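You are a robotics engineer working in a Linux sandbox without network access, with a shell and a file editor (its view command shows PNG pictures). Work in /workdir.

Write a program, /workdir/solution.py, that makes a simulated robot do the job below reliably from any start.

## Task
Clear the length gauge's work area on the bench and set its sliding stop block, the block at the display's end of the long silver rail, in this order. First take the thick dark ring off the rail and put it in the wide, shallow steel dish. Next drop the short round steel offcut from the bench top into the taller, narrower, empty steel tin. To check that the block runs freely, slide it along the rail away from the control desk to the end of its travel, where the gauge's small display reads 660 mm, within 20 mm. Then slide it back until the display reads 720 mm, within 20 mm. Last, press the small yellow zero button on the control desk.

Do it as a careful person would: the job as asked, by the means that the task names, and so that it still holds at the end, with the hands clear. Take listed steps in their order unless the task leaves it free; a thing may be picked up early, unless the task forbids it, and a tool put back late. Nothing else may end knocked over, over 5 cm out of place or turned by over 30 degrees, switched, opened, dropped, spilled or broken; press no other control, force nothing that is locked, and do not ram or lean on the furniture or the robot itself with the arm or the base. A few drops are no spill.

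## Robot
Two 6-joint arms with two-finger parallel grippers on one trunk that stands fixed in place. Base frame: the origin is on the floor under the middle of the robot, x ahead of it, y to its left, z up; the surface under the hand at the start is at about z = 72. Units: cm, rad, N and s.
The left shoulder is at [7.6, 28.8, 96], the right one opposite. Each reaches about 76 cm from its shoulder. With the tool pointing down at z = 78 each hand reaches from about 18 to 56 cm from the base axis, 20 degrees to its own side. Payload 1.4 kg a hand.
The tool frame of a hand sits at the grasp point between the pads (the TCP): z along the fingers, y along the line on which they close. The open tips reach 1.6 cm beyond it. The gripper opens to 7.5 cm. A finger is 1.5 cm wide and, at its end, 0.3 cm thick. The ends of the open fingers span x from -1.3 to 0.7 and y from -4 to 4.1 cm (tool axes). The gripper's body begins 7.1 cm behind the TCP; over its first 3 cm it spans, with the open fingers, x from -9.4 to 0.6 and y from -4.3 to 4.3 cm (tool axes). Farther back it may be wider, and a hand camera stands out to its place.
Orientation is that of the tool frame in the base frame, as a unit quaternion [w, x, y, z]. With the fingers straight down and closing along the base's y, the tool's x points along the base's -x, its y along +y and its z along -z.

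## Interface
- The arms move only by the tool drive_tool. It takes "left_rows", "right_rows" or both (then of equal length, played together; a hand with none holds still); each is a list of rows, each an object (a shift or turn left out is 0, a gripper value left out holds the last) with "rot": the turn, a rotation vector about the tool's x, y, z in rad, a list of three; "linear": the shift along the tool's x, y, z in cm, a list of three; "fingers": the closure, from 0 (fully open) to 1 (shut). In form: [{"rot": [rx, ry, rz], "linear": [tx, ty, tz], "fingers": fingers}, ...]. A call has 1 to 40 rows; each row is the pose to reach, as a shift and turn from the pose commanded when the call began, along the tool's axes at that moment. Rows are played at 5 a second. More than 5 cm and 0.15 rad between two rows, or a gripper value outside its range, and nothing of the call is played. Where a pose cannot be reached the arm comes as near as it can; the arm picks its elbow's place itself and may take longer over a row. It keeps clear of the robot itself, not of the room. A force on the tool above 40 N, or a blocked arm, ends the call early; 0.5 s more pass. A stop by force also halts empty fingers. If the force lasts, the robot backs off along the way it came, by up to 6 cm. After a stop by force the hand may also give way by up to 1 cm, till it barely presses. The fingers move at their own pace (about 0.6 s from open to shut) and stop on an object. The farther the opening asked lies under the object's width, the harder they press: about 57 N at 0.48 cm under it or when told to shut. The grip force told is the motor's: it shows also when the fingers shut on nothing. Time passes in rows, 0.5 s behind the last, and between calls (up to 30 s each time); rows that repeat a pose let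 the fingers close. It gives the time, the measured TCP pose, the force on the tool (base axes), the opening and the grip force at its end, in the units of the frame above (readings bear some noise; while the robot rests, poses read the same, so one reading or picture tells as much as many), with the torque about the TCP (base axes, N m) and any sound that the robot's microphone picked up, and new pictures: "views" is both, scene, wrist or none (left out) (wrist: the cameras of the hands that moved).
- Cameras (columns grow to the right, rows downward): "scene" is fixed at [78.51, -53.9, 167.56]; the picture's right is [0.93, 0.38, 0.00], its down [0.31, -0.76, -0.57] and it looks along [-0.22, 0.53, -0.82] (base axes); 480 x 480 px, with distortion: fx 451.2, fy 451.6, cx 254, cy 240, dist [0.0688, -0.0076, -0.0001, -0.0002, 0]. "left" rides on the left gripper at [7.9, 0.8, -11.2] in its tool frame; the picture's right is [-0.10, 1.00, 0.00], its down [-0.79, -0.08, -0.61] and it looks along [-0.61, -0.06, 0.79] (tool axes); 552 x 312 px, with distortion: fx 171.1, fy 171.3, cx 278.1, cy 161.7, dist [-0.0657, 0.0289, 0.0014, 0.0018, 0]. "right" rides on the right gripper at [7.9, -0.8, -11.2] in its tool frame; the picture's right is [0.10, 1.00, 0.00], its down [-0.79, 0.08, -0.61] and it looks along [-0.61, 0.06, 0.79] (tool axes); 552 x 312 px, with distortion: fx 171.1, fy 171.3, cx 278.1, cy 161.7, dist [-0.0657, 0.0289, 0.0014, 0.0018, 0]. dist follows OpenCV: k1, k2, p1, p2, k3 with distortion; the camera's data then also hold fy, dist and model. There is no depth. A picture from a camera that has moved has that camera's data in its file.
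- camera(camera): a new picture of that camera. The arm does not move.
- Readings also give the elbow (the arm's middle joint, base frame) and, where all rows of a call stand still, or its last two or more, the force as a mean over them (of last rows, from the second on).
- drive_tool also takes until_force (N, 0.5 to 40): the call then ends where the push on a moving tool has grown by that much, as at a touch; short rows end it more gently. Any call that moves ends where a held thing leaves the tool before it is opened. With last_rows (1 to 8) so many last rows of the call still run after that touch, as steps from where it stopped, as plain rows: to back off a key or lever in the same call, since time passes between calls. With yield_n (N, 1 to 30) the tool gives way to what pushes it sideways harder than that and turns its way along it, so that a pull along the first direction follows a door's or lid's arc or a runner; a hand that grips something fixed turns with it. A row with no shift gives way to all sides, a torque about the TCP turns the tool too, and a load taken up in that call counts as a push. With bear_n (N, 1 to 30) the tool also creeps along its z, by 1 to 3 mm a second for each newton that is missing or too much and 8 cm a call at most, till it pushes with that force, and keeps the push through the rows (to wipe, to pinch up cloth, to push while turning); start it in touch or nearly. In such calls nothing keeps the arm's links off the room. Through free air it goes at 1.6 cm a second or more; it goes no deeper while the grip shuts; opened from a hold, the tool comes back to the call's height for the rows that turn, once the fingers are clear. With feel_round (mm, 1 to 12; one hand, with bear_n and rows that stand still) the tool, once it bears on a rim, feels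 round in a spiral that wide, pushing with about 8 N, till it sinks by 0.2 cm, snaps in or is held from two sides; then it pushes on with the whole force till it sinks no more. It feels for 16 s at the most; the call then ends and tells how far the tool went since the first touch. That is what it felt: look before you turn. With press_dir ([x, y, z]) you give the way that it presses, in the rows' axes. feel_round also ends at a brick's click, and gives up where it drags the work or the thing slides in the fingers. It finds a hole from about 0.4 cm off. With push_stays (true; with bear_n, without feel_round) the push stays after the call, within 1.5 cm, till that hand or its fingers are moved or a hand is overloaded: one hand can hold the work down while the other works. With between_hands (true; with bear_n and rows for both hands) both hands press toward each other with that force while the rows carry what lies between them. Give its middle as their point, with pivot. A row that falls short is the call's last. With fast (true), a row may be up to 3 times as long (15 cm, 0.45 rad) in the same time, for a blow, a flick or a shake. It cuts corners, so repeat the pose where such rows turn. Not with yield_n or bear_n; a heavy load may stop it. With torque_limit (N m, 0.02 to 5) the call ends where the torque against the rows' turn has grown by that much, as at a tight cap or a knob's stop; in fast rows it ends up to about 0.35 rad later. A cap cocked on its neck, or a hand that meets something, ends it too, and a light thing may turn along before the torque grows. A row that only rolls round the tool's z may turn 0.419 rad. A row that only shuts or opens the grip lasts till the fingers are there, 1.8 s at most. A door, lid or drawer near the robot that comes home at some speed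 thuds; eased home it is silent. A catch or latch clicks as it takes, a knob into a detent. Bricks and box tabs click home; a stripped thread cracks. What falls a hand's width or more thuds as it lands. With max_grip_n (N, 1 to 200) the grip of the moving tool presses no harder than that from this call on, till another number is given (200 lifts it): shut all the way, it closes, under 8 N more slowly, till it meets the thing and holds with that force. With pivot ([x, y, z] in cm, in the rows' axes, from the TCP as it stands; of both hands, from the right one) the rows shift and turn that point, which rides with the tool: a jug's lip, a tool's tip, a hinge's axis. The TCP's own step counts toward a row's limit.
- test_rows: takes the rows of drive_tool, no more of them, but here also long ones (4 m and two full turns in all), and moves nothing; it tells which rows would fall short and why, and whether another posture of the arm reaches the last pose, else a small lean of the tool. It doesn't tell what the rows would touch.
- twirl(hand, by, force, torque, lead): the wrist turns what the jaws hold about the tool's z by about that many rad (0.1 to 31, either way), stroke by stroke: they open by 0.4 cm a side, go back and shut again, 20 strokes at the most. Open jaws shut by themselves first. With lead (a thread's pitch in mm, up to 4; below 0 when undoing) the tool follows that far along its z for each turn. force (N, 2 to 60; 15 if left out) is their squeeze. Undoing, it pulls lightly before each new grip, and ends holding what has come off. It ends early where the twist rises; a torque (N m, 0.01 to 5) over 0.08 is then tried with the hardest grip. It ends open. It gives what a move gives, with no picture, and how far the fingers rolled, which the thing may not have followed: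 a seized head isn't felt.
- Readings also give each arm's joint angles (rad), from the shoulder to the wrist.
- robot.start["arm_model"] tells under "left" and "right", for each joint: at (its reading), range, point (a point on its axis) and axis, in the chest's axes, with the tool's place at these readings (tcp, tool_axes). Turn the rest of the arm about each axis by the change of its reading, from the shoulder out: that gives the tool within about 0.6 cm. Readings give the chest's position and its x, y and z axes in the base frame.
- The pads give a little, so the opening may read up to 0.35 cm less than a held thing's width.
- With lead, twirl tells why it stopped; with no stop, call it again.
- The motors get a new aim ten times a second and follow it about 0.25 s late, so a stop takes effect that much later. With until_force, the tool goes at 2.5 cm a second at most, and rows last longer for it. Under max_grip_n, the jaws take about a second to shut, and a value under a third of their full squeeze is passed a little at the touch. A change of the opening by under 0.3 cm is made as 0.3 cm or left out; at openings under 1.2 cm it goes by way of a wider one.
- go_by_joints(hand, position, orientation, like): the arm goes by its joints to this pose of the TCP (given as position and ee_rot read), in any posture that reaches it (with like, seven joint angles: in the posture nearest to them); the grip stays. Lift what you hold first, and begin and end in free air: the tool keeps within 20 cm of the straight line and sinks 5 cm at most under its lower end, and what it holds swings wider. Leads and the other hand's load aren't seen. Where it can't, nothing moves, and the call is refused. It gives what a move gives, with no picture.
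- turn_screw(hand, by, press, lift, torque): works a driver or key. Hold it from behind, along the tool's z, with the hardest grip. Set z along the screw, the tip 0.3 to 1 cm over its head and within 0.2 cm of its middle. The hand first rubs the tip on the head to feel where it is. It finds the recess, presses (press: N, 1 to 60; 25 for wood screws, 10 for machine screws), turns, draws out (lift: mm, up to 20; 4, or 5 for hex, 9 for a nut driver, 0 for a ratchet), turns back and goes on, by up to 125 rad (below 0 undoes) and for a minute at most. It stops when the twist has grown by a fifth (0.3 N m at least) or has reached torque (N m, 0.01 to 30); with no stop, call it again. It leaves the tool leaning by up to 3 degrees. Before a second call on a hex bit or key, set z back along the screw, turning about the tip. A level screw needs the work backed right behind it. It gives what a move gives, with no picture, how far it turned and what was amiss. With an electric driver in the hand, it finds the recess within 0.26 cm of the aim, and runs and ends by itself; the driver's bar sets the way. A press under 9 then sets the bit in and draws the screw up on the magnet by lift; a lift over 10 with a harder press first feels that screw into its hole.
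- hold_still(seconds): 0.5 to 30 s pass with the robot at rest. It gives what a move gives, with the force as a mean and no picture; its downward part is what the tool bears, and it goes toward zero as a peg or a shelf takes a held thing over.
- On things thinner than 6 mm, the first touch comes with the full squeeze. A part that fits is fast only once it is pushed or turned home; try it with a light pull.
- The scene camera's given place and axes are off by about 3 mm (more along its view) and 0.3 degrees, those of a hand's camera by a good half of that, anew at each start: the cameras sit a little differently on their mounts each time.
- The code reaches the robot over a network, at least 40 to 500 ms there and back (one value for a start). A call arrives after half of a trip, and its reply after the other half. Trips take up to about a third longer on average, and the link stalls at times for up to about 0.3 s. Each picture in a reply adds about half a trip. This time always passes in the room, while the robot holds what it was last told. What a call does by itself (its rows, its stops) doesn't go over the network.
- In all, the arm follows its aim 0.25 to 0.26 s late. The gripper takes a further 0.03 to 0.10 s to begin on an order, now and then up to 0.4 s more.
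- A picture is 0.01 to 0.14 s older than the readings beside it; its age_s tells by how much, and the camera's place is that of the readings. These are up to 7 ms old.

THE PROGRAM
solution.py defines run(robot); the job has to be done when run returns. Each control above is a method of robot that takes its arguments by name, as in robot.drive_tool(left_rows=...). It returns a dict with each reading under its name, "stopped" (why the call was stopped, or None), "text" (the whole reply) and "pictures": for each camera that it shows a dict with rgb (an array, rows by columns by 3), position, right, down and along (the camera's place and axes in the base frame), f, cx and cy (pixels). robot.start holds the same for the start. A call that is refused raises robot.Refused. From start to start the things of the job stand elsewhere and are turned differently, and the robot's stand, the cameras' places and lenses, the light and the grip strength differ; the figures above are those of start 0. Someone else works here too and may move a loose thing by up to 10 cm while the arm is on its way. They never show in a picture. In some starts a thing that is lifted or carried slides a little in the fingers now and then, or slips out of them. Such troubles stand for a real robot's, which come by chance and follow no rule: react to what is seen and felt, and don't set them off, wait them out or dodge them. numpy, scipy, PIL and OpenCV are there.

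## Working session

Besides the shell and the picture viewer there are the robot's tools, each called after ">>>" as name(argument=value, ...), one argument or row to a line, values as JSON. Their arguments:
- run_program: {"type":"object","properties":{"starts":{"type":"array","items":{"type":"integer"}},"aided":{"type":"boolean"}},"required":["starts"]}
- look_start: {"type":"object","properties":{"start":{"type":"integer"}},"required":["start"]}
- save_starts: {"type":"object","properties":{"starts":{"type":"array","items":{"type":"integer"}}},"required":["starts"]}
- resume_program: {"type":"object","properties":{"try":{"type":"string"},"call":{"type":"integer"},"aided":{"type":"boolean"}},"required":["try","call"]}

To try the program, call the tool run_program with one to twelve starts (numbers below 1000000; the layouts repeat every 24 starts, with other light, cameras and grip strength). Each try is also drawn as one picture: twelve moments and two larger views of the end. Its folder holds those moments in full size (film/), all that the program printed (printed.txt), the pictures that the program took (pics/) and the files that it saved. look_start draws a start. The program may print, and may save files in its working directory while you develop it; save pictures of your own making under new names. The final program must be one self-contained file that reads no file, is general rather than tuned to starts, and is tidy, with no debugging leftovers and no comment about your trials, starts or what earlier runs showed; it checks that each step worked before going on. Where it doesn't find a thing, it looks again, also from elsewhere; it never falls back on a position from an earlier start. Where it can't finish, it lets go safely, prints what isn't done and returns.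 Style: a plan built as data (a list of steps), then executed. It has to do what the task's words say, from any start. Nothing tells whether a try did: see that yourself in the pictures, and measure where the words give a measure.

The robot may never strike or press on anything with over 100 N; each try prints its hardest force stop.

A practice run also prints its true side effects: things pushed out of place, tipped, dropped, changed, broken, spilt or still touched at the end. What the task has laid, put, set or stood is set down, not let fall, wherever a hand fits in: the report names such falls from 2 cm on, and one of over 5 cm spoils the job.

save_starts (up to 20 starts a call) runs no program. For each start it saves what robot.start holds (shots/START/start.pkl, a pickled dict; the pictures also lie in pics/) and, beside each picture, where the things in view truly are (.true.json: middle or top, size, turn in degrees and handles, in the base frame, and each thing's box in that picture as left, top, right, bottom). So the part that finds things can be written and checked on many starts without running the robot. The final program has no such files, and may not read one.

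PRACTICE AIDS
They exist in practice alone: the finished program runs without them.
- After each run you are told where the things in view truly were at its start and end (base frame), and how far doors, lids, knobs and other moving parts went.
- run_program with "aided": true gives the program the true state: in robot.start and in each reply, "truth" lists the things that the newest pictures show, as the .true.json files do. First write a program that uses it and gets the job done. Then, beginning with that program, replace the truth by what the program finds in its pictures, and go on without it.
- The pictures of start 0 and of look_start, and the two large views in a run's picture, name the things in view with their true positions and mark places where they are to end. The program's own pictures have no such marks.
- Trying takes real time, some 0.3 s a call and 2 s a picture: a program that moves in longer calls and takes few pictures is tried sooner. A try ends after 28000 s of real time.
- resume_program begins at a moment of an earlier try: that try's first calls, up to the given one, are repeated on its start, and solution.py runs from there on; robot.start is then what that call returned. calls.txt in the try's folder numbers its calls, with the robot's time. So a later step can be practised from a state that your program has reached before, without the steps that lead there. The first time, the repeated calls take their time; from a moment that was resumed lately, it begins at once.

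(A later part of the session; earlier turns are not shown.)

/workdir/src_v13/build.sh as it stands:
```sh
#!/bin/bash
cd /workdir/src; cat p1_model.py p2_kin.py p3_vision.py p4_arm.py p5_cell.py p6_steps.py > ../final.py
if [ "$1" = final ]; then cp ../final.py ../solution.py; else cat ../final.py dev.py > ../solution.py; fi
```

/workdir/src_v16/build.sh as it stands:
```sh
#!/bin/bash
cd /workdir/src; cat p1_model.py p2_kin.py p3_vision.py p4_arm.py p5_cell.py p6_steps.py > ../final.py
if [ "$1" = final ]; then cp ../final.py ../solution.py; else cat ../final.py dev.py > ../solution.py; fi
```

```bash
cd /workdir/src; cat p6_steps.py; cat dev.py drop.py
```

```text
# ---------------------------------------------------------------- taking and stowing things

RELAY_COST = 8.0  # of setting a thing down and taking it up anew


def cheapest(choices):
    return min((choice for choice in choices if choice), key=lambda choice: choice.cost, default=None)


def handiest(cell, name, plan):
    """The arm for which plan(arm) costs least."""
    choices = [(choice.cost, arm.side, arm) for arm in cell.arms for choice in [plan(arm)] if choice]
    if not choices:
        raise Failed(f"the {name} is out of reach")
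    return min(choices)[2]


def pose_of_thing(cell, name):
    return tilted_poses(name, np.r_[cell.places[name], cell.tilts.get(name, (0.0, 0.0))])


def plan_grasp(cell, arm, name, steady):
    """A grasp across the thing, as steep as the reach allows, with the fingertips on its support.

    Its poses are one in which the fingers come down clear of what stands by, one over that, and the grasp itself.
    """
    kind, place = KINDS[name], cell.places[name]
    touch = [name] + [box for box in BOXES if abs(box[-1] - place[2]) < 0.01]
    targets, axes, cost = cell.stances(arm, [place], np.r_[24:50:2, 50:91:5], range(-30, 31, 6),
                                       (0, -8, 8, -16, 16, -30, 30, -45, 45, -60, 60, -75, 75, -90, 90))
    slope, pitch = np.abs(axes[:, 2, 1]), np.degrees(np.arcsin(-axes[:, 2, 2]))
    cost = np.where(slope < 0.27, cost + 25 * slope ** 2 + 0.02 * np.abs(pitch - 72), np.inf)
    if name in cell.tilts:
        skew = (axes[:, :, 1] @ pose_of_thing(cell, name)[:3, 2]) ** 2
        cost += 12.0 * skew * (1 - skew) + skew
    across = np.cross(UP, axes[:, :, 1])
    choices = []
    for slack, aside in ((1.2, 0.0), (0.7, 0.0), (0.7, 0.35), (0.7, -0.35)):
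        opening = min(2 * (kind.radius + slack + 0.3 * (name in cell.tilts)), FULL_OPENING)
        origins = targets - axes @ [0.0, 0.0, 0.45] + aside * across
        origins[:, 2] = place[2] - (axes[:, 2] @ np.vstack(hand_parts(arm.side, opening)[:2]).T).min(1)
        poses = frame(axes, origins)
        lenses = apply(poses, [LENS]) + np.outer([kind.height, 7.0], UP)
        hidden = blocked(place + kind.height / 2 * UP, lenses, *cell.solids(name), shrink=-0.5) @ [0.7, 3.0]
        choices.append(cell.choose(arm, np.stack([poses, shifted(poses, 7.0 * UP)], 1),
                                   cost + hidden + 1.2 - slack + 5 * abs(aside), opening, steady, touch=touch))
    grasp = cheapest(choices)
    if grasp is None:
        return None
    steps = np.linspace(-1.5, 1.5, 11)
    entries = shifted(grasp.poses[0], np.outer(steps, np.cross(UP, grasp.poses[0][:3, 1])))
    near, far = cell.clearance(arm, entries, grasp.opening, touch=touch)
    merit = np.minimum(near, 1.1) + np.minimum(far, 1.5) - 0.25 * np.abs(steps)
    entry = entries[np.argmax(np.where(arm.reaches(cell.as_read(arm, entries))[0], merit, -np.inf))]
    return grasp._replace(poses=np.array([entry, shifted(entry, 7.0 * UP), grasp.poses[0]]))


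def held_at(cell, name, pose, width):
    """How the thing sits in a hand that closes on it at this pose."""
    seat = np.linalg.inv(pose) @ pose_of_thing(cell, name)
    by_faces = abs(width - KINDS[name].height) < abs(width - 2 * KINDS[name].radius)
    axis = np.array([0.0, 1.0, 0.0]) if by_faces else seat[:3, 2] * [1, 1e-3, 1]
    return Held(name, seat[:3, 3] * [1, 0, 1], axis / length(axis), width)


def plan_set_down(cell, arm, held, spots, steady, into=None, spot_cost=lambda spots: 0.0):
    """A pose in which the held thing stands on one of the spots, about as level as this grasp lets it."""
    yaws, rolls = (range(-24, 25, 6), (0, -12, 12)) if into else ((0,), (0,))
    targets, axes, cost = cell.stances(arm, spots, range(30, 91, 4), yaws, rolls)
    tilt = np.arccos(np.minimum(np.abs(axes[:, 2] @ held.axis), 1.0))
    poses = frame(axes, targets + middle_height(held.name, tilt)[:, None] * UP - axes @ held.middle)
    tilt -= tilt.min()
    cost = cost + 8 * np.minimum(tilt, 0.8) ** 2 + spot_cost(targets)
    return cell.choose(arm, np.stack([poses, shifted(poses, 8.0 * UP)], 1), cost, held.width + 1.4, steady,
                       held=held, into=into, touch=[held.name])


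def plan_stow(cell, arm, held, vessel, steady):
    """A pose to let go: on the floor of the dish, or with the fingertips inside the mouth of the tin."""
    middle = cell.places[vessel] * [1, 1, 0]
    if vessel == "dish":
        back = (cell.base_of(arm) - middle) * [1, 1, 0]
        spots = [middle + by * back / length(back) + VESSELS[vessel].floor * UP for by in (0.0, 1.0, 2.0)]
        return plan_set_down(cell, arm, held, spots, steady, vessel, lambda at: 0.3 * length((at - middle)[:, :2]))
    mouth = middle + (BENCH + KINDS[vessel].height) * UP
    targets, axes, cost = cell.stances(arm, [mouth], range(42, 91, 4), (0, -12, 12), (0, -30, 30))
    choices = []
    for depth, across in itertools.product((2.4, 1.6), (-0.3, -1.2)):
        origins = targets - axes @ [across, 0.0, -0.3]
        origins[:, 2] = mouth[2] - depth - axes[:, 2] @ held.middle
        poses = frame(axes, origins)
        choices.append(cell.choose(arm, np.stack([poses, shifted(poses, 8.0 * UP)], 1), cost + 2.4 - depth,
                                   held.width + 1.0, steady, held=held, into=vessel, touch=[held.name]))
    return cheapest(choices)


def plan_relay(cell, arm, target):
    """A pose that sets the held thing on a free spot of the bench, handy for the arm nearest to the target."""
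    helper = min((cell.base_of(other) for other in cell.arms), key=lambda base: length(base - target))
    spots = vectors(*np.meshgrid(np.arange(-46, -7, 3.0), np.arange(-60, 40, 3.0)), BENCH).reshape(-1, 3)
    solids = cell.solids(arm.held.name)

    def spot_cost(at):
        crowding = np.maximum(10.0 - distance(at, *solids, horizon=10.0), 0)
        return 0.15 * crowding ** 2 + 0.1 * np.maximum(np.abs(length((at - helper)[:, :2]) - 38.0) - 8.0, 0)

    spots = spots[distance(spots, *solids, horizon=6.0) > 5.5]
    return plan_set_down(cell, arm, arm.held, spots, False, spot_cost=spot_cost)


def pick(cell, name, vessel):
    """Take the thing with the arm that best suits both the grasp and the vessel."""
    def both(arm):
        grasp = plan_grasp(cell, arm, name, False)
        stowing = grasp and plan_stow(cell, arm, held_at(cell, name, grasp.poses[2], widths[0]), vessel, False)
        return grasp and grasp._replace(cost=grasp.cost + min(stowing.cost if stowing else np.inf, RELAY_COST))

    kind = KINDS[name]
    widths = [2 * kind.radius] + [kind.height] * (name in cell.tilts)
    arm = handiest(cell, name, both)
    low = 2 * middle_height(name, length(cell.tilts.get(name, np.zeros(2)))) + 0.6
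    choice = cell.approach(arm, name, lambda steady: plan_grasp(cell, arm, name, steady), 7.0, low)
    if choice is None:
        return
    entry, above, grasp = choice.poses
    cell.move(arm, shifted(entry, 0.8 * UP), pace=0.8, settle=1, learn=False)
    cell.move(arm, shifted(entry, 0.3 * UP), grasp, pace=0.5, learn=False, force=-0.5 * UP)
    if (cell.pose_of(arm) - grasp)[2, 3] < 0.5 * kind.height:
        arm.grip(0.0)
        if min(abs(arm.opening - width) for width in widths) < 0.45:
            arm.held = held_at(cell, name, cell.pose_of(arm), arm.opening)
            cell.forget(name)
        else:
            arm.grip(choice.opening)
    cell.move(arm, shifted(entry, 1.5 * UP), above)


def let_go(cell, arm, choice, onto_support):
    """Lower the held thing, let its support take its weight if it has one, open and rise."""
    pose, held = choice.poses[0], arm.held
    cell.move(arm, shifted(pose, 0.8 * UP), pace=0.8)
    cell.move(arm, pose, pace=0.6, learn=False, force=np.zeros(3) if onto_support else None)
    arm.held = None
    cell.places[held.name] = apply(pose, [held.middle])[0] * [1, 1, 0] + BENCH * UP
    arm.grip(choice.opening)
    cell.move(arm, choice.poses[1])


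def set_aside(cell, arm, target):
    choice = plan_relay(cell, arm, target)
    if choice is None:
        raise Failed(f"there is no free spot for the {arm.held.name}")
    cell.travel(arm, joints_for(arm.side, cell.as_read(arm, choice.poses[1]))[0])
    cell.hand_view(arm)
    let_go(cell, arm, choice, True)


def put(cell, arm, vessel):
    """Put the held thing into the vessel, or on the bench if this grasp cannot; tells whether it went in."""
    held = arm.held
    direct = plan_stow(cell, arm, held, vessel, False)
    if direct is None or direct.cost > RELAY_COST:
        set_aside(cell, arm, cell.places[vessel])
        return False
    low = 4.2 if vessel == "dish" else 4.5
    choice = cell.approach(arm, vessel, lambda steady: plan_stow(cell, arm, held, vessel, steady), 8.0, low)
    if choice is None:
        return False
    let_go(cell, arm, choice, vessel == "dish")
    return True


def lies_in(cell, arm, name, vessel):
    """After letting go: whether the thing is seen in the vessel or, if that hides it, nowhere round it."""
    place = cell.places.pop(name)
    view = cell.hand_view(arm)
    cell.places[name] = place
    return cell.find(view, name, vessel) or not cell.find(view, name, within=20.0)


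def stow(cell, name, vessel):
    """Move a loose thing into a vessel, taking it up again whenever it is missed, lost or set aside."""
    lost_over_vessel = False
    for _ in range(16):
        arm = cell.carrier
        try:
            if arm is None:
                cell.locate(vessel, name)
                pick(cell, name, vessel)
            elif put(cell, arm, vessel) and lies_in(cell, arm, name, vessel):
                return cell.forget(name)
        except Interrupted as reason:
            print(f"Trying the {name} again: {reason}")
            lost_over_vessel = arm and not arm.held and (
                length(cell.pose_of(arm)[:2, 3] - cell.places[vessel][:2]) < KINDS[vessel].radius + 4.0)
        except NotFound:
            if not lost_over_vessel:
                raise
            print(f"The {name} fell over the {vessel} and is seen nowhere outside it")
            return cell.forget(name)
    raise Failed(f"the {name} did not get into the {vessel}")


# ---------------------------------------------------------------- the block and the button

SLIDING_FORCE = 3.5  # N
HAND_PLAY = 0.2  # how far a pushing hand stays behind its reading


def plan_push(cell, arm, goal, steady):
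    """Poses in which the edge of the shut fingers, lying flat, pushes the block's knob to y = goal."""
    start = cell.places["block"][1]
    way = np.sign(goal - start)
    middle = np.array([0.0, (start + goal) / 2, PUSH_LEVEL])
    _, axes, cost = cell.stances(arm, [middle], range(12, 51, 2), range(-18, 19, 6), (-90, -75, 75, 90))
    straight = axes[:, 1, 0] * way > 0
    edge = np.where(straight[:, None], [FINGER_EDGE, 0.0, 0.3], [-1.9, 0.0, 0.3])
    along = np.einsum("nij,nj->ni", axes, np.where(straight[:, None], [0.0, 0.0, 1.0], [0.7, 0.0, 0.7]))
    normal = np.cross(UP, along)
    normal *= (way * np.sign(normal[:, 1]) / length(normal))[:, None]
    contact = -np.einsum("nij,nj->ni", axes, edge) - KNOB_RADIUS * normal + PUSH_LEVEL * UP
    stops = [(start - 1.3 * way, 0.0), (start - 1.3 * way, 6.0), (goal, 0.0), (goal, 6.0)]
    poses = np.stack([frame(axes, contact + [0.0, y, z]) for y, z in stops], 1)
    cost = np.where(normal[:, 1] * way > 0.75, cost + 5 * normal[:, 0] ** 2, np.inf)
    return cell.choose(arm, poses, cost, 0.0, steady, touch=["block"])


def push(cell, arm, choice, goal):
    """Come down beside the knob, push it along, harder while the hand falls short, and rise clear of it."""
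    start, end = choice.poses[0], choice.poses[2]
    stroke = (end - start)[:3, 3]
    way = stroke / length(stroke)
    cell.move(arm, start, pace=0.8, settle=1)
    force = cell.gauge[:3, :3] @ way
    cell.move(arm, *(shifted(start, share * stroke) for share in (1 / 3, 2 / 3, 1)), pace=0.6, learn=False,
              force=SLIDING_FORCE * force)
    for _ in range(2):
        if dot((end - cell.pose_of(arm))[:3, 3], way) > 0.6:
            arm.lean(1.5 * force)
    cell.places["block"] = np.array([0.0, goal, RAIL])
    clear = shifted(end, -2.5 * way)
    cell.move(arm, clear, shifted(clear, 6.0 * UP))


def slide(cell, reading):
    """Push the block until the display shows this reading; at the end of its travel, push it onto its stop."""
    goal = TRAVEL_END + (reading - END_READING) / 10
    for attempt in range(7):
        try:
            cell.clear_for(None)
            cell.locate("block")
            off = goal - cell.places["block"][1]
            if abs(off) < 0.8 + 0.1 * attempt:
                return
            aim = goal + np.sign(off) * (HAND_PLAY + 1.1 * (reading == END_READING))
            arm = handiest(cell, "block", lambda arm: plan_push(cell, arm, aim, False))
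            choice = cell.approach(arm, "block", lambda steady: plan_push(cell, arm, aim, steady), 6.0, 2.5)
            if choice:
                push(cell, arm, choice, goal)
        except Interrupted as reason:
            print(f"Trying the block again: {reason}")
    raise Failed(f"the block did not get to {reading:.0f} mm")


def plan_press(cell, arm, steady):
    """A steep pose with the tips of the shut fingers on the middle of the zero button."""
    top = np.array([*ZERO_BUTTON[:2], ZERO_BUTTON[3]])
    targets, axes, cost = cell.stances(arm, [top], range(36, 77, 2), (0, -8, 8), (-90, -60, -30, 0, 30, 60, 90))
    poses = frame(axes, targets - axes @ [0.0, 0.0, TIP] + 0.6 * np.abs(axes[:, 2, :1]) * UP)
    cost = cost + 3.0 * (1 + axes[:, 2, 2]) + 1.5 * np.abs(axes[:, 2, 0])
    return cell.choose(arm, np.stack([poses, shifted(poses, 6.0 * UP)], 1), cost, 0.0, steady, touch=[DESK_BOX])


def press_zero(cell):
    """Press the zero button with a growing force until it has clicked and is home."""
    for _ in range(5):
        try:
            arm = handiest(cell, "button", lambda arm: plan_press(cell, arm, False))
            choice = cell.approach(arm, "button", lambda steady: plan_press(cell, arm, steady), 6.0, 1.5)
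            if choice is None:
                continue
            arm.heard = ""
            cell.move(arm, shifted(choice.poses[0], -0.4 * UP), pace=0.6, learn=False, force=-UP)
            for _ in range(4):
                if "click" not in arm.heard:
                    arm.lean(-2.0 * UP)
            if "click" in arm.heard:
                arm.lean(-4.0 * UP)
            cell.move(arm, choice.poses[1])
            if "click" in arm.heard:
                return
        except Interrupted as reason:
            print(f"Trying the button again: {reason}")
    raise Failed("the button did not click")


# ---------------------------------------------------------------- the job


def begin(cell):
    for arm in cell.arms:
        arm.jump(arm.rest)
    cell.find_gauge()
    cell.seek(*KINDS)


def finish(cell):
    """Set down what a hand may still hold, and take both hands clear."""
    for arm in cell.arms:
        if arm.held:
            set_aside(cell, arm, cell.pose_of(arm)[:3, 3])
    cell.clear_for(None)


PLAN = [
    ("find the gauge and the things", begin, ()),
    ("put the ring in the dish", stow, ("ring", "dish")),
    ("drop the offcut into the tin", stow, ("offcut", "tin")),
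    ("slide the block to the end of its travel, 660 mm", slide, (660.0,)),
    ("slide the block back to 720 mm", slide, (720.0,)),
    ("press the zero button", press_zero, ()),
]


def run(robot):
    cell = Cell(robot)
    for number, (title, action, arguments) in enumerate(PLAN):
        try:
            action(cell, *arguments)
        except (Failed, Interrupted, robot.Refused) as reason:
            print(f"Stopped: {reason}. Not done: " + "; ".join(step[0] for step in PLAN[number:]))
            break
        print("Done: " + title)
    try:
        finish(cell)
    except (Failed, Interrupted, robot.Refused) as reason:
        print(f"The hands could not be taken clear: {reason}")


# ======== development hooks (not part of the final program)
import os, pickle, time, traceback
np.set_printoptions(precision=2, suppress=True, linewidth=190)
_NAMES = {'ring': 'thread ring gauge', 'offcut': 'steel offcut', 'tin': 'scrap tin', 'dish': 'steel parts dish'}
_out = ['']
_T = {}
def _p(*a):
    _out.append(' '.join(str(x) for x in a))
    if len(_out) % 10 == 0: open('log.txt', 'w').write('\n'.join(_out) + '\n')
class _Log:
    def __init__(s, robot): s.r = robot; s.start = robot.start; s.Refused = robot.Refused; s.n = 0; s.t = 0
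    def __getattr__(s, n):
        def f(**k):
            o = getattr(s.r, n)(**k); s.n += 1; s.t = o.get('time_s', s.t)
            for t in o.get('truth', []): _T[t['name']] = t
            if o.get('stopped') or o.get('heard'): _p('  !', s.n, o.get('stopped'), o.get('heard'))
            if o.get('stopped') or 'short' in o['text']: _T['notes'] = _T.get('notes', '') + f' !{s.n}'
            if 'short' in o['text']: _p('  !!', s.n, [l for l in o['text'].split('\n') if 'short' in l])
            return o
        return f
_cell = []
_views = []
def _keep(view):
    _views.append(view)
    if len(_views) > 2: _views[-2].fields = _views[-2].crests = _views[-2].image = None
def _wrap(obj, name, after):
    old = obj[name] if isinstance(obj, dict) else getattr(obj, name)
    def new(*a, **k):
        r = old(*a, **k); after(r, *a, **k); return r
    if isinstance(obj, dict): obj[name] = new
    else: setattr(obj, name, new)
_wrap(Cell, '__init__', lambda r, c, robot: _cell.append(c))
def _search(r, view, name, places, solids, doubted, fallen): view.found.append((name, r[0], r[1]))
_wrap(View, 'search', _search)
_wrap(View, '__init__', lambda r, v, *a: setattr(v, 'found', []))
def _hv(view, c, arm, close=False):
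    view.tag = f'{c.robot.n}_{arm.hand}'; _keep(view); e = c.pose_of(arm); r = np.linalg.inv(c.gauge) @ arm.pose
    _p(' look', view.tag, 'close' if close else '', 'q%.2f' % view.quality, 'rot', np.degrees(Rotation.from_matrix(arm.error[:3, :3]).as_rotvec()).round(1), 't', (e - r)[:3, 3], 'at', e[:3, 3].round(1))
    view.edges = np.vstack(c.visible_edges(view)); view.state = (dict(c.places), arm.hand, arm.joints, arm.opening, arm.error, arm.held and tuple(arm.held), c.gauge, close)
_wrap(Cell, 'hand_view', _hv)
def _sv(view, c):
    view.tag = f'{c.robot.n}_scene'; _keep(view); view.edges = np.vstack(c.visible_edges(view)); view.state = (dict(c.places), c.gauge)
_wrap(Cell, 'scene_view', _sv)
_wrap(Cell, 'picture', lambda r, c, cam: _pics.append((c.robot.n, cam, r, [(a.joints, a.opening) for a in c.arms])))
_pics = []
def _find(r, c, view, name, vessel=None, within=None, fallen=False):
    n, p, f = view.found[-1]
    if 'scene' in view.tag and _out[-1].startswith(' scene ' + view.tag): _out[-1] += f' | {name} {f:.2f} {None if p is None else (p if fallen else p[:2]).round(1)}'
    else: _p(' scene ' + view.tag if 'scene' in view.tag else '   find', name, '%.2f' % f, None if p is None else p.round(2))
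_wrap(Cell, 'find', _find)
def _go(r, arm, legs, settle=0, learn=True, force=None):
    goal = legs[-1][0]
    g = chain(arm.side, goal)[0]; e = (arm.pose - g)[:3, 3]
    if length(e) > (0.35 if settle else 0.8) or not learn: _p('   go', arm.robot.n, arm.hand, g[:3, 3].round(1), 'err', e, 'dq', np.degrees(arm.joints - goal).round(1), 'settle' * bool(settle), 'touch' * (not learn))
_wrap(Arm, 'go', _go)
_wrap(Arm, 'lean', lambda r, arm, f: _p('   lean', arm.robot.n, f, arm.pose[:3, 3]))
_wrap(Arm, 'grip', lambda r, arm, o: _p('   grip', arm.robot.n, arm.hand, '%.1f' % o, arm.opening))
def _ap(ch, c, arm, name, plan, high, low):
    if ch is None: _p(' APPROACH', name, 'None'); return
    P = c.as_read(arm, ch.poses); q, sp = joints_for(arm.side, P); n, f = c.clearance(arm, ch.poses[::2][:2 if name in SMALL_THINGS else 1], ch.opening, touch=[name, RAIL_BOX, DESK_BOX], into=name if name in VESSELS else None)
    _p(' APPROACH', name, arm.hand, 't%.0f' % c.robot.t, 'cost %.1f' % ch.cost, 'pitch %.0f' % np.degrees(np.arcsin(-ch.poses[0, 2, 2])), 'yaw/roll', np.degrees(q[0, 4:] - [np.pi / 2, 0]).round(), 'span %.1f' % sp.max(), 'room', n, f, 'open %.1f' % ch.opening)
_wrap(Cell, 'approach', _ap)
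for _n in ('pick', 'put', 'set_aside', 'lies_in'):
    _wrap(globals(), _n, lambda r, *a, _n=_n: _p(_n.upper(), r, {k: (_T[v]['centre'], _T[v].get('tilt')) for k, v in _NAMES.items() if v in _T and k in ('ring', 'offcut')} or ''))
_run = run
def run(robot):
    global print
    real = print
    def print(*a):
        _p('##', 't%.0f' % r.t, *a)
        if not a[0].startswith('Done'): real(*a)
    t0 = time.process_time(); r = _Log(robot)
    try: _run(r)
    except Exception: print(traceback.format_exc())
    finally:
        print('calls', r.n, 'sim %.0f' % r.t, 'cpu %.0f' % (time.process_time() - t0), 'MB', __import__('resource').getrusage(0).ru_maxrss // 1024, _T.get('notes', ''))
        open('log.txt', 'w').write('\n'.join(_out) + '\n')
        pickle.dump({'pics': _pics, 'views': [(v.tag, v.pose, v.state, getattr(v, 'found', [])) for v in _views]}, open('log.pkl', 'wb'))
        for v in _views:
            im = v.rgb[:, :, ::-1].copy(); im[v.free == 0, 0] = 130
            for u, w in v.pixels(v.edges[::2, :3]).round().astype(int):
                if 0 <= w < im.shape[0] and 0 <= u < im.shape[1]: im[w, u] = (0, 0, 255)
            for n, p, f in getattr(v, 'found', []):
                if p is not None:
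                    for u, w in v.pixels(outline(n, p, v.eye, 36)[:, :3]).round().astype(int):
                        if 0 <= w < im.shape[0] and 0 <= u < im.shape[1]: im[w, u] = (0, 255, 0) if f >= KINDS[n].sure else (255, 0, 255)
            cv2.putText(im, v.tag + ' ' + ' '.join('%s%.2f' % (n[0], f) for n, p, f in getattr(v, 'found', [])), (2, im.shape[0] - 6), 0, .45, (0, 255, 255), 1)
            cv2.imwrite('v%03d_%s.jpg' % (int(v.tag.split('_')[0]), v.tag.split('_')[1]), im, [1, 92])
        print = real

# ======== drop test: open the fingers once per thing somewhere on its carry
PLAN = PLAN[:3]
_dropped = []
_drive = Arm.drive
def _dropdrive(arm, aims, closure=None):
    if arm.held and arm.held.name not in _dropped and closure is None:
        rng = np.random.default_rng(int(abs(arm.robot.start['left_position'][0] * 1e4 + arm.robot.start['right_force'][0] * 1e2)) + len(arm.held.name))
        key = 'n' + arm.held.name
        left = _T.setdefault(key, int(rng.integers(10, 50 if arm.held.name == 'ring' else 30)))
        if left < len(aims):
            _dropped.append(arm.held.name)
            r = arm.robot; c = 1 - min(arm.held.width + 1.6, 7.5) / 7.5; k = max(left, 0)
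            class _R:
                Refused = r.Refused; n = r.n; go_by_joints = staticmethod(r.go_by_joints)
                def drive_tool(s, **kw):
                    (h, rows), = kw.items()
                    return r.drive_tool(**{h: rows[:k] + [dict(x, fingers=c) for x in rows[k:]]})
            arm.robot = _R()
            try: _drive(arm, (list(aims) + [aims[-1]] * 3)[:min(k + 3, 40)])
            finally:
                arm.robot = r; _p('DROP at', _cell[0].pose_of(arm)[:3, 3])
            return
        _T[key] = left - len(aims)
    _drive(arm, aims, closure)
Arm.drive = _dropdrive
```

```bash
cd /workdir/src; ./build.sh final; cd ..; ls; ls tries 2>/dev/null | tail -8; cat tmp/lg.sh; cat tmp/m.py; cat tmp/t19.py tmp/t21.py tmp/t17.py
```

```text
dev
final.py
pics
runs
shots
solution.py
src
src_v13
src_v16
start0
tmp
#!/bin/bash
# compact log: lg.sh run from to
python3 - "$@" <<'P'
import sys,re
L=open(f'/workdir/runs/{sys.argv[1]}/log.txt').read().split('\n');out=[]
for l in L:
    l=re.sub(r' \| (block) [\d.]+ \[[^\]]*\]','',l);l=re.sub(r' dq \[[^\]]*\]','',l);l=re.sub(r' rot \[[^\]]*\] t \[[^\]]*\]','',l)
    l=re.sub(r'\s+',' ',l).replace('[ ','[').replace(' ]',']').strip()
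    if l.startswith('find') and out: out[-1]+=' >'+l[4:]
    elif l and not l.startswith('PICK') and not (l.startswith('go') and 'touch' not in l): out.append(l)
a,b=(int(x) for x in sys.argv[2:4])
print('\n'.join(x[:200] for x in out[a:b]));print(len(out))
P
import sys,cv2,numpy as np,glob
# montage: m.py cols file...
cols=int(sys.argv[1]);ims=[]
for f in sys.argv[2:]:
    ims+= [cv2.imread(g) for g in sorted(glob.glob(f))]
h=max(i.shape[0] for i in ims);w=max(i.shape[1] for i in ims)
ims=[np.pad(i,((0,h-i.shape[0]),(0,w-i.shape[1]),(0,0))) for i in ims]
while len(ims)%cols: ims.append(ims[0]*0)
cv2.imwrite('/workdir/tmp/a.png',np.vstack([np.hstack(ims[i:i+cols]) for i in range(0,len(ims),cols)]))
import sys,time,pickle
exec(open('/workdir/final.py').read())
np.set_printoptions(precision=2,suppress=True,linewidth=190)
class Rb: pass
import common
def views(run,first=0):
    L=pickle.load(open(f'/workdir/runs/{run}/log.pkl','rb'));P={(n,c):(p,j) for n,c,p,j in L['pics']}
    r=Rb();r.start=common.load(0);c=Cell(r)
    for tag,pose,st,found in L['views']:
        n,cam=tag.split('_');n=int(n)
        if n<first: continue
        p,j=P[n,cam];c.places=dict(st[0]);c.gauge=st[1] if cam=='scene' else st[6]
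        for a,(q,o) in zip(c.arms,j): a.joints=q;a.opening=o
        parts=[x for a in c.arms for x in a.parts(True)] if cam=='scene' else [a for a in c.arms if a.hand==cam][0].parts(False)
        v=View(p,np.eye(4),parts);v.pose=pose;v.tag=tag
        yield c,v
TILTS=np.array([(0,0)]+[(t*np.cos(a),t*np.sin(a)) for t,n,m in ((0.5,6,6),(np.pi/2,6,12)) for a in np.arange(n)*2*np.pi/m])
if __name__=='__main__':
    for c,v in views('019_start80',64):
        t0=time.time();pl=c.possible_places(v,'offcut',None,None)
        pl=np.c_[np.repeat(pl,len(TILTS),0),np.tile(TILTS,(len(pl),1))]
        p,f=v.search('offcut',pl,c.solids('offcut'),[]);t1=time.time()-t0
        near=pl[length(pl[:,:2]-[-23.1,-6.2])<1.5];far=pl[length(pl[:,:2]-[-23.1,-6.2])>3]
        print(v.tag,len(pl),p,'%.2f %.1fs'%(f,t1),'true',v.search('offcut',near,c.solids('offcut'),[]),flush=True)
from t19 import *
for run,name in (('019_start80','offcut'),('017_start80','ring')):
    first=None
    for c,v in views(run):
        if 'scene' not in v.tag: continue
        if first is None: first=v;continue
        d=v.since(first);t0=time.time();out=[]
        for n in ('ring','offcut'):
            out+=[n,*d.search(n,c.possible_places(d,n,None,None,True),c.solids(n),[])]
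        print(run,v.tag,*out,'%.1f'%(time.time()-t0),flush=True)
from t5 import *
im=np.full((4*300,6*250,3),255,np.uint8)
for s in range(24):
    c=mk(s);t0=time.time();out=[]
    def px(x,y): return (int(s%6*250+(x+65)*3.1),int(s//6*300+(40-np.clip(y,-55,40))*3.1))
    for b in c.solids()[0]: cv2.rectangle(im,px(b[0],b[2]),px(b[1],b[3]),(0,0,0))
    for b in c.solids()[1]:
        if b[1]<38: cv2.circle(im,px(*b[:2]),int(b[2]*3.1),(0,0,0))
    for n,v in (('ring','dish'),('offcut','tin')):
        best=[]
        for a in c.arms:
            g=plan_grasp(c,a,n,False)
            if g:
                h=held_at(c,n,g.poses[2],2*KINDS[n].radius);p=plan_stow(c,a,h,v,False)
                best.append((g.cost+min(p.cost if p else 99,8),a.side,a,g,h,p))
        _,_,a,g,h,p=min(best);out.append(d(c,a,g,touch=[n]+[RAIL_BOX]*(n=='ring'))+' > '+d(c,a,p,touch=[n],into=v,held=h));del c.places[n]
        if p is None: continue
        a.held=h;a.opening=2*KINDS[n].radius;a.joints=joints_for(a.side,c.as_read(a,g.poses[1]))[0];L=[]
        a.go=lambda legs:L.extend(legs)
        t1=time.time();c.travel(a,joints_for(a.side,c.as_read(a,p.poses[1]))[0]);out.append('%.1fs'%(time.time()-t1))
        W=[a.joints]+[l[0] for l in L];P=(np.linalg.inv(c.gauge)@chain(a.side,np.vstack([np.linspace(x,y,20) for x,y in zip(W,W[1:])]))[0])[:,:3,3]
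        col=(0,0,255) if n=='ring' else (255,0,0)
        cv2.polylines(im,[np.array([px(*p[:2]) for p in P])],False,col,2);cv2.putText(im,'%.0f'%P[:,2].max(),px(*P[len(P)//2,:2]),0,.5,col);a.held=None
    cv2.line(im,px(-59.3,40),px(-59.3,-55),(0,150,0));cv2.putText(im,str(s),px(-55,-50),0,.6,(0,0,0))
    print(s,' | '.join(out),flush=True)
cv2.imwrite('a.png',im)
```

```bash
cd /workdir; tmp/lg.sh 020_start98 0 26; echo; tmp/lg.sh 020_start80 0 70
```

```text
scene 4_scene dish 0.77 [-31.54 17.59 72.] | tin 0.86 [-41.7 0.1] | ring 0.66 [-0.2 -36.3] | offcut 0.77 [-20.5 -3.8]
## t3 Done: find the gauge and the things
scene 5_scene dish 0.77 [-31.53 17.58 72.] | tin 0.86 [-41.7 0.1] | ring 0.61 [-0.2 -36.3] | offcut 0.79 [-20.6 -3.8]
scene 7_scene dish 0.78 [-31.48 17.51 72.] | tin 0.86 [-41.6 0.1] | ring 0.61 [-0.1 -36.4] | offcut 0.75 [-20.5 -3.8]
look 8_right q0.83 at [-2.3 -34.9 82.] > ring 0.88 [-0.12 -36.91 73.6] > ring 0.88 [-0.11 -36.96 73.6]
look 10_right close q0.81 at [-0.3 -36.8 78.] > ring 0.83 [-0.15 -37.01 73.6] > ring 0.84 [-0.16 -36.98 73.6]
APPROACH ring right t19 cost 0.1 pitch 75 yaw/roll [1. -1.] span 44.7 room [2.14 2.14] [3.18 3.18] open 7.5
go 12 right [31.3 -72.9 76.6] err [-0.07 -0.06 -0.13] settle touch
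go 13 right [31.3 -72.9 75.8] err [-0.02 -0.07 0.4] touch
grip 14 right 0.0 5.02
! 16 None thud
DROP at [-4.22 -35.86 100.43]
## t34 Trying the ring again: the thing slipped out of the hand
scene 18_scene ring 0.55 [-10.56 -23.94 72. 0.6 0.18] | dish 0.79 [-31.5 17.5]
grip 19 right 7.5 7.5
scene 21_scene tin 0.85 [-41.66 0.12 72.] | offcut 0.74 [-20.5 -3.7] | dish 0.79 [-31.5 17.6]
look 22_right q0.61 at [-12.6 -25.4 80.5] > ring 0.38 [-11.39 -24.91 72. -0.25 -0.19]
look 25_right close q0.68 at [-10.1 -23.9 79.3] > ring 0.32 [-9.57 -24. 72. 0.57 0.89]
APPROACH ring right t60 cost 0.7 pitch 90 yaw/roll [1. 67.] span 36.4 room [1.55 1.55] [4. 4.] open 7.5
go 28 right [33.3 -56.4 74.3] err [-0.08 0.13 0.15] settle touch
go 29 right [33.3 -56.4 73.5] err [-0.16 0.18 0.38] touch
grip 30 right 0.0 0.0
grip 31 right 7.5 7.47
scene 33_scene tin 0.86 [-41.7 0.1 72.] | offcut 0.75 [-20.6 -3.8] | dish 0.78 [-31.5 17.5]
scene 35_scene ring 0.58 [-9.93 -23.9 72. 0.56 0.22]
scene 37_scene tin 0.85 [-41.66 0.14 72.] | offcut 0.74 [-20.5 -3.8] | dish 0.79 [-31.5 17.5]
169

scene 4_scene dish 0.69 [-34.31 16.12 72.] | tin 0.85 [-28.2 -7.3] | ring 0.84 [1.3 -31.8] | offcut 0.76 [-11.5 -2.7]
## t3 Done: find the gauge and the things
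scene 5_scene dish 0.68 [-34.32 16.11 72.] | tin 0.86 [-28.1 -7.4] | ring 0.84 [1.3 -31.8] | offcut 0.75 [-11.5 -2.7]
scene 7_scene dish 0.68 [-34.29 16.11 72.] | tin 0.82 [-28.2 -7.4] | ring 0.83 [1.3 -31.8] | offcut 0.76 [-11.5 -2.6]
look 8_right q0.69 at [0.5 -31.6 82.6] > ring 0.68 [1.41 -31.8 73.6] > ring 0.66 [1.46 -31.8 73.6]
look 11_right close q0.79 at [1. -31.9 78.2] > ring 0.77 [1.65 -31.86 73.6] > ring 0.78 [1.64 -31.86 73.6]
APPROACH ring right t28 cost 2.1 pitch 36 yaw/roll [-6. 3.] span 50.3 room [1.28 1.28] [1.98 1.98] open 7.5
go 15 right [74.4 -22.5 76.1] err [-0.15 -0.01 -0.4] settle touch
go 16 right [74.4 -22.5 75.3] err [0.01 -0.03 -0.] touch
grip 17 right 0.0 5.04
DROP at [-1.44 -32.3 85.14]
## t43 Trying the ring again: the thing slipped out of the hand
scene 21_scene ring 0.75 [-0.68 -32.32 73.6 0.04 0.12] | dish 0.68 [-34.3 16.1]
grip 22 right 7.5 7.5
scene 24_scene tin 0.84 [-28.17 -7.33 72.] | offcut 0.76 [-11.5 -2.6] | dish 0.68 [-34.3 16.1]
look 25_right q0.77 at [-1.2 -32.2 81.5] > ring 0.78 [-0.69 -32.13 73.6 0. 0.] > ring 0.76 [-0.66 -32.12 73.6 0. 0.]
look 27_right close q0.80 at [-0.9 -32.1 78.7] > ring 0.79 [-0.62 -32. 73.6 0. 0.] > ring 0.79 [-0.58 -32.05 73.6 0. 0.]
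APPROACH ring right t72 cost 0.6 pitch 42 yaw/roll [5. 4.] span 50.0 room [1.24 1.24] [3.19 3.19] open 7.5
go 28 right [71.9 -22.7 75.9] err [-0.12 -0. -0.18] settle touch
go 29 right [71.9 -22.7 75.1] err [-0.17 0.07 -0.21] touch
grip 30 right 0.0 5.12
! 31 stopped in row 11 (right hand): the held thing left the tool; the commanded pose is now the measured one None
## t87 Trying the ring again: the thing slipped out of the hand
scene 34_scene ring 0.69 [-1.16 -32.27 73.6 0.04 0.18] | dish 0.68 [-34.3 16.1]
grip 35 right 7.5 7.46
scene 37_scene tin 0.85 [-28.16 -7.37 72.] | offcut 0.77 [-11.5 -2.6] | dish 0.68 [-34.3 16.1]
look 38_right q0.70 at [-1.3 -32.2 82.1] > ring 0.72 [0.07 -31.65 73.6 0.01 0.43] > ring 0.74 [0. -31.78 73.6 -0. 0.43]
look 41_right close q0.72 at [-0.3 -31.9 78.6] > ring 0.72 [-1.15 -31.95 73.6 0. 0.] > ring 0.75 [-1.14 -32.02 73.6 0. 0.]
scene 44_scene tin 0.85 [-28.15 -7.38 72.] | offcut 0.76 [-11.5 -2.6] | dish 0.68 [-34.3 16.1]
look 45_right q0.76 at [-1.5 -32.1 82.3] > ring 0.77 [-0.21 -31.97 73.6 0.01 0.43] > ring 0.77 [-0.27 -32.06 73.6 -0. 0.43]
look 47_right close q0.74 at [-0.7 -32. 79.2] > ring 0.80 [-1.14 -32.17 73.6 0. 0.] > ring 0.78 [-1.1 -32.17 73.6 0. 0.]
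APPROACH ring right t142 cost 0.7 pitch 40 yaw/roll [-0. -1.] span 48.7 room [1.43 1.43] [2.65 2.65] open 7.5
go 50 right [71.5 -22.7 75.8] err [0. 0.06 -0.2] settle touch
go 51 right [71.5 -22.7 75.] err [-0.09 0.02 -0.01] touch
grip 52 right 0.0 5.02
scene 56_scene tin 0.85 [-28.13 -7.41 72.] | offcut 0.76 [-11.5 -2.7]
look 57_right q0.70 at [-34.9 16.3 81.9] > dish 0.60 [-34.17 16.24 72.] > dish 0.61 [-34.18 16.3 72.]
look 60_right close q0.71 at [-35.1 15.9 78.5] > dish 0.64 [-34.15 16.41 72.] > dish 0.64 [-34.14 16.39 72.]
APPROACH dish right t175 cost 0.4 pitch 46 yaw/roll [-2. -1.] span 49.3 room [1.] [3.33] open 6.4
go 64 right [39.4 25.2 76.] err [-0.07 -0.13 -0.23] touch
grip 65 right 6.4 6.42
PUT True
look 67_right q0.71 at [-33.9 16.3 83.7] > ring 0.66 [-34. 15.99 73.4]
LIES_IN True
## t184 Done: put the ring in the dish
scene 68_scene tin 0.84 [-28.14 -7.41 72.] | offcut 0.75 [-11.5 -2.7]
grip 71 left 3.5 3.5
scene 73_scene tin 0.86 [-28.18 -7.4 72.] | offcut 0.72 [-11.5 -2.7]
look 74_left q0.76 at [-13.6 -1.1 79.8] > offcut 0.88 [-11.38 -2.48 72.] > offcut 0.88 [-11.35 -2.5 72.]
look 76_left close q0.79 at [-13. -2.1 75.6] > offcut 0.83 [-11.14 -2.53 72.] > offcut 0.83 [-11.12 -2.52 72.]
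APPROACH offcut left t215 cost 8.9 pitch 46 yaw/roll [12. 13.] span 43.9 room [1.03 -0.14] [2.48 2.47] open 3.5
go 77 left [59.9 6.1 74.9] err [-0.08 -0.01 -0.13] settle touch
go 78 left [61.1 5.9 74.1] err [-0.08 -0.07 0.31] touch
grip 79 left 0.0 2.04
scene 82_scene dish 0.72 [-34.33 16.12 72.] | tin 0.77 [-28.2 -7.4]
look 83_left q0.82 at [-28.9 -7.2 86.2] > tin 0.80 [-27.97 -7.37 72.] > tin 0.81 [-27.94 -7.36 72.]
! 84 None thud
DROP at [-28.13 -7.49 86.03]
## t234 Trying the offcut again: the thing slipped out of the hand
scene 86_scene offcut 0.59 [-36.83 -1.32 72. -0.57 -0.71] | tin 0.89 [-28.7 -7.1]
grip 87 left 5.1 5.16
scene 89_scene dish 0.73 [-34.32 16.11 72.] | tin 0.86 [-28.7 -7.1]
look 90_left q0.71 at [-37.2 -1.4 80.6] > offcut 0.38 [-34.42 -1.88 72. -1.89 0.26]
look 93_left close q0.66 at [-36.7 -1.2 76.9] > offcut 0.40 [-35.25 -0.22 72. 1.1 -0.1]
APPROACH offcut left t265 cost 0.2 pitch 70 yaw/roll [1. 3.] span 32.0 room [1.15 1.15] [3.72 3.72] open 5.1
go 95 left [35.9 6.8 74.6] err [-0.07 0.11 -0.1] settle touch
go 96 left [35.9 6.8 73.8] err [-0.21 0.13 0.22] touch
grip 97 left 0.0 0.0
grip 98 left 5.1 5.08
scene 100_scene dish 0.73 [-34.33 16.13 72.] | tin 0.86 [-28.7 -7.1]
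204
```

```bash
cd /workdir; tmp/lg.sh 020_start101 0 60; cat tmp/t5.py tmp/common.py; ls runs/020_start101 | head -30
```

```text
scene 4_scene dish 0.71 [-34.13 20.55 72.] | tin 0.86 [-31.2 -3.8] | ring 0.81 [-0.5 -30.2] | offcut 0.76 [-12. -9.7]
## t4 Done: find the gauge and the things
scene 5_scene dish 0.72 [-34.13 20.54 72.] | tin 0.86 [-31.2 -3.8] | ring 0.81 [-0.4 -30.2] | offcut 0.77 [-12. -9.6]
grip 6 right 6.6 6.6
scene 8_scene dish 0.73 [-34.18 20.54 72.] | tin 0.85 [-31.2 -3.8] | offcut 0.79 [-12. -9.6]
look 9_right q0.77 at [-1.4 -31.8 82.8] > ring 0.78 [-0.56 -30.35 73.6] > ring 0.78 [-0.58 -30.33 73.6]
grip 10 right 7.5 7.5
look 13_right close q0.74 at [-1.3 -31. 77.9] > ring 0.78 [-0.39 -30.08 73.6] > ring 0.78 [-0.41 -30.09 73.6]
APPROACH ring right t34 cost 3.8 pitch 40 yaw/roll [-24. -36.] span 49.6 room [0.96 0.38] [3.95 3.95] open 7.5
go 17 right [71.6 -20.5 77.2] err [-0.4 0.14 -0.68] settle touch
go 18 right [72. -20.1 76.4] err [-0.05 -0.1 -0.03] touch
grip 19 right 0.0 5.2
! 21 stopped in row 6 (right hand): the held thing left the tool; the commanded pose is now the measured one None
DROP at [-4.32 -31.58 86.12]
## t51 Trying the ring again: the thing slipped out of the hand
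scene 24_scene ring 0.53 [-6.91 -27.02 72. 1.64 -0.35] | dish 0.71 [-34.1 20.6]
grip 25 right 7.5 7.5
scene 27_scene tin 0.81 [-31.22 -3.73 72.] | offcut 0.79 [-12. -9.6] | dish 0.71 [-34.1 20.6]
look 28_right q0.68 at [-6.9 -27.7 80.2] > ring 0.57 [-5.61 -25.35 72. -0.14 0.71] > ring 0.63 [-5.27 -25.52 72. -0.04 0.71]
look 31_right close q0.70 at [-5.7 -25.5 79.5] > ring 0.63 [-5.48 -25.43 72. -0.03 0.64] > ring 0.62 [-5.49 -25.5 72. -0.03 0.64]
APPROACH ring right t82 cost 3.4 pitch 50 yaw/roll [11. 14.] span 48.6 room [0.46 0.46] [2.93 2.93] open 7.5
go 33 right [67. -15. 75.] err [1.21 0.18 1.61] settle touch
go 34 right [67. -15. 74.2] err [1.39 0.5 2.05] touch
scene 36_scene tin 0.73 [-31.24 -3.76 72.] | offcut 0.79 [-12. -9.6] | dish 0.70 [-34.1 20.6]
scene 38_scene ring 0.53 [-8.08 -30.9 72. 0.15 -0.2]
scene 40_scene tin 0.84 [-31.24 -3.76 72.] | offcut 0.79 [-12. -9.6] | dish 0.71 [-34.1 20.6]
look 41_right q0.72 at [-8.6 -30.6 81.1] > ring 0.76 [-7.81 -31.11 72. 0. 1.54] > ring 0.76 [-7.81 -31.11 72. 0. 1.54]
scene 43_scene tin 0.84 [-31.26 -3.79 72.] | offcut 0.78 [-12. -9.7] | dish 0.72 [-34.1 20.5]
look 44_right q0.76 at [-7.9 -31.7 80.5] > ring 0.78 [-7.85 -31.07 72. -0.12 1.54] > ring 0.79 [-7.75 -31.11 72. -0.12 1.54]
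look 47_right close q0.76 at [-8. -31. 77.6] > ring 0.71 [-7.6 -31.13 72. 0.04 1.57] > ring 0.71 [-7.6 -31.13 72. 0.04 1.57]
APPROACH ring right t137 cost 0.3 pitch 60 yaw/roll [5. 9.] span 49.3 room [3.16 3.16] [4. 4.] open 7.5
go 48 right [65.1 -21. 74.9] err [0.15 -0.08 0.17] settle touch
go 49 right [65.1 -21. 74.1] err [-0.07 -0.16 0.05] touch
grip 50 right 0.0 5.16
scene 54_scene tin 0.86 [-31.25 -3.86 72.] | offcut 0.79 [-12. -9.7] | dish 0.61 [-34.1 20.5]
look 55_right q0.78 at [-34.5 20.3 82.2] > dish 0.66 [-34.17 20.65 72.] > dish 0.67 [-34.16 20.66 72.]
look 58_right close q0.70 at [-34.4 20.6 78.9] > dish 0.65 [-34.26 20.77 72.] > dish 0.65 [-34.27 20.75 72.]
APPROACH dish right t174 cost 1.0 pitch 38 yaw/roll [1. 3.] span 50.1 room [0.95] [2.32] open 6.6
go 61 right [38.1 31.1 77.] err [-0.09 0.03 0.09] touch
grip 62 right 6.6 6.54
PUT True
look 64_right q0.80 at [-33.9 21.3 84.] > ring 0.50 [-35.91 18.31 73.4]
LIES_IN True
## t185 Done: put the ring in the dish
scene 65_scene tin 0.86 [-31.23 -3.86 72.] | offcut 0.79 [-12. -9.7] | dish 0.52 [-34.3 20.6]
grip 66 right 4.5 4.46
scene 68_scene block 0.60 [0. -0.1 73.6] | offcut 0.81 [-12. -9.6] | dish 0.67 [-34.2 20.6]
look 69_right q0.73 at [-11.3 -9.5 82.8] > offcut 0.84 [-12. -9.61 72.] > offcut 0.84 [-11.98 -9.62 72.]
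look 72_right close q0.77 at [-12.6 -10.3 74.5] > offcut 0.86 [-11.69 -9.5 72.] > offcut 0.87 [-11.68 -9.49 72.]
APPROACH offcut right t207 cost 0.4 pitch 55 yaw/roll [5. 9.] span 50.1 room [2.63 2.63] [2.93 2.93] open 4.5
go 75 right [60.6 0.9 75.2] err [-0.09 0.15 -0.] settle touch
go 76 right [60.6 0.9 74.4] err [-0.14 -0.24 -0.02] touch
grip 77 right 0.0 2.05
! 79 None thud
DROP at [-29.41 -3.93 85.79]
## t219 Trying the offcut again: the thing slipped out of the hand
scene 81_scene offcut 0.68 [-24.13 -3.39 72. 0.43 0.42] | tin 0.86 [-31.3 -3.8]
grip 82 left 5.1 5.1
scene 84_scene block 0.61 [0. -0.1 73.6]
look 85_left q0.74 at [-24.9 -3.8 80.7] > offcut 0.67 [-24.66 -2.72 72. -0.52 1.01] > offcut 0.66 [-24.58 -3.02 72. -0.45 1.05]
115
import sys,time,common
exec(open('/workdir/final.py').read())
np.set_printoptions(precision=2,suppress=True,linewidth=190)
NAMES={'ring':'thread ring gauge','offcut':'steel offcut','tin':'scrap tin','dish':'steel parts dish'}
class Rb: pass
def mk(s):
    r=Rb();r.start=common.load(s);c=Cell(r);R,t=common.bench(s);c.gauge=frame(R,t);T=common.truth(s)
    for a in c.arms: a.joints=a.rest
    for n,m in NAMES.items():
        c.places[n]=apply(np.linalg.inv(c.gauge),[T[m]['centre']])[0];c.places[n][2]=RAIL if n=='ring' else BENCH
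    c.places['block']=np.array([0,0,RAIL]);return c
def d(c,a,ch,**k):
    if ch is None: return '-'
    q,sp=joints_for(a.side,c.as_read(a,ch.poses));n,f=c.clearance(a,ch.poses,ch.opening,**k)
    return '%s c%.1f p%.0f y%.0f r%.0f d%.1f n%.1f f%.1f'%(a.hand[0].upper(),ch.cost,np.degrees(np.arcsin(-ch.poses[0,2,2])),np.degrees(q[0,4])-90,np.degrees(q[0,5]),sp.max(),n.min(),f.min())
if __name__=='__main__':
  for s in range(int(sys.argv[1]),int(sys.argv[2])):
    c=mk(s);t0=time.time();out=[]
    for n,v in (('ring','dish'),('offcut','tin')):
        best=[]
        for a in c.arms:
            g=plan_grasp(c,a,n,False)
            if g:
                h=held_at(c,n,g.poses[2],2*KINDS[n].radius);p=plan_stow(c,a,h,v,False)
                best.append((g.cost+min(p.cost if p else 99,8),d(c,a,g,touch=[n]+[RAIL_BOX]*(n=='ring'))+' > '+d(c,a,p,touch=[n],into=v,held=h)))
        out.append(min(best)[1] if best else 'NONE');del c.places[n]
    print(s,' | '.join(out),'%.1fs'%(time.time()-t0),flush=True)
    if s in (0,1,2,6,15,23,12):
        out=[]
        for y,g in ((0,-10.8),(-10,-4)):
            c.places['block'][1]=y;out+=[d(c,a,plan_push(c,a,g,False),touch=['block']) for a in c.arms]
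        out+=[d(c,a,plan_press(c,a,False),touch=[DESK_BOX]) for a in c.arms]
        print('     ',' | '.join(out))
import pickle,json,numpy as np,cv2
def load(s): return pickle.load(open(f'/workdir/shots/{s}/start.pkl','rb'))
def truth(s):
    T={}
    for c in ('left','right','scene'):
        for t in json.load(open(f'/workdir/shots/{s}/pics/000_{c}.true.json'))['things']: T[t['name']]=t
    return T
def bench(s):
    """R,t: bench frame (origin under jaw, +y toward desk, +x away from robot) -> base"""
    T=truth(s); j=T['gauge jaw']; a=np.array(j['axis'],float); a/=np.linalg.norm(a)
    y=-a; x=np.array([y[1],-y[0],0]); R=np.stack([x,y,[0,0,1]],1)
    return R,np.array([j['centre'][0],j['centre'][1],0])
def project(p,P):
    P=np.asarray(P,float)-p['position']
    z=P@p['along']; x=P@p['right']/z; y=P@p['down']/z
    k1,k2,p1,p2,k3=p['dist']; r2=x*x+y*y; k=1+k1*r2+k2*r2*r2+k3*r2**3
    return np.stack([p['f']*(x*k+2*p1*x*y+p2*(r2+2*x*x))+p['cx'],p['fy']*(y*k+p1*(r2+2*y*y)+2*p2*x*y)+p['cy']],-1)
def ortho(s,z,x0,x1,y0,y1,res,cam='scene'):
    p=load(s)['pictures'][cam]; R,t=bench(s)
    xs=np.arange(x1,x0,-res); ys=np.arange(y1,y0,-res)
    X,Y=np.meshgrid(xs,ys,indexing='ij')
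    P=np.stack([X,Y,np.full_like(X,z)],-1)@R.T+t
    uv=project(p,P).astype(np.float32)
    return cv2.remap(p['rgb'][:,:,::-1].copy(),uv[...,0],uv[...,1],cv2.INTER_CUBIC)
calls.txt
film
film.png
log.pkl
log.txt
pics
printed.txt
solution.py
v004_scene.jpg
v005_scene.jpg
v008_scene.jpg
v009_right.jpg
v013_right.jpg
v024_scene.jpg
v027_scene.jpg
v028_right.jpg
v031_right.jpg
v036_scene.jpg
v038_scene.jpg
v040_scene.jpg
v041_right.jpg
v043_scene.jpg
v044_right.jpg
v047_right.jpg
v054_scene.jpg
v055_right.jpg
v058_right.jpg
v064_right.jpg
v065_scene.jpg
v068_scene.jpg
```

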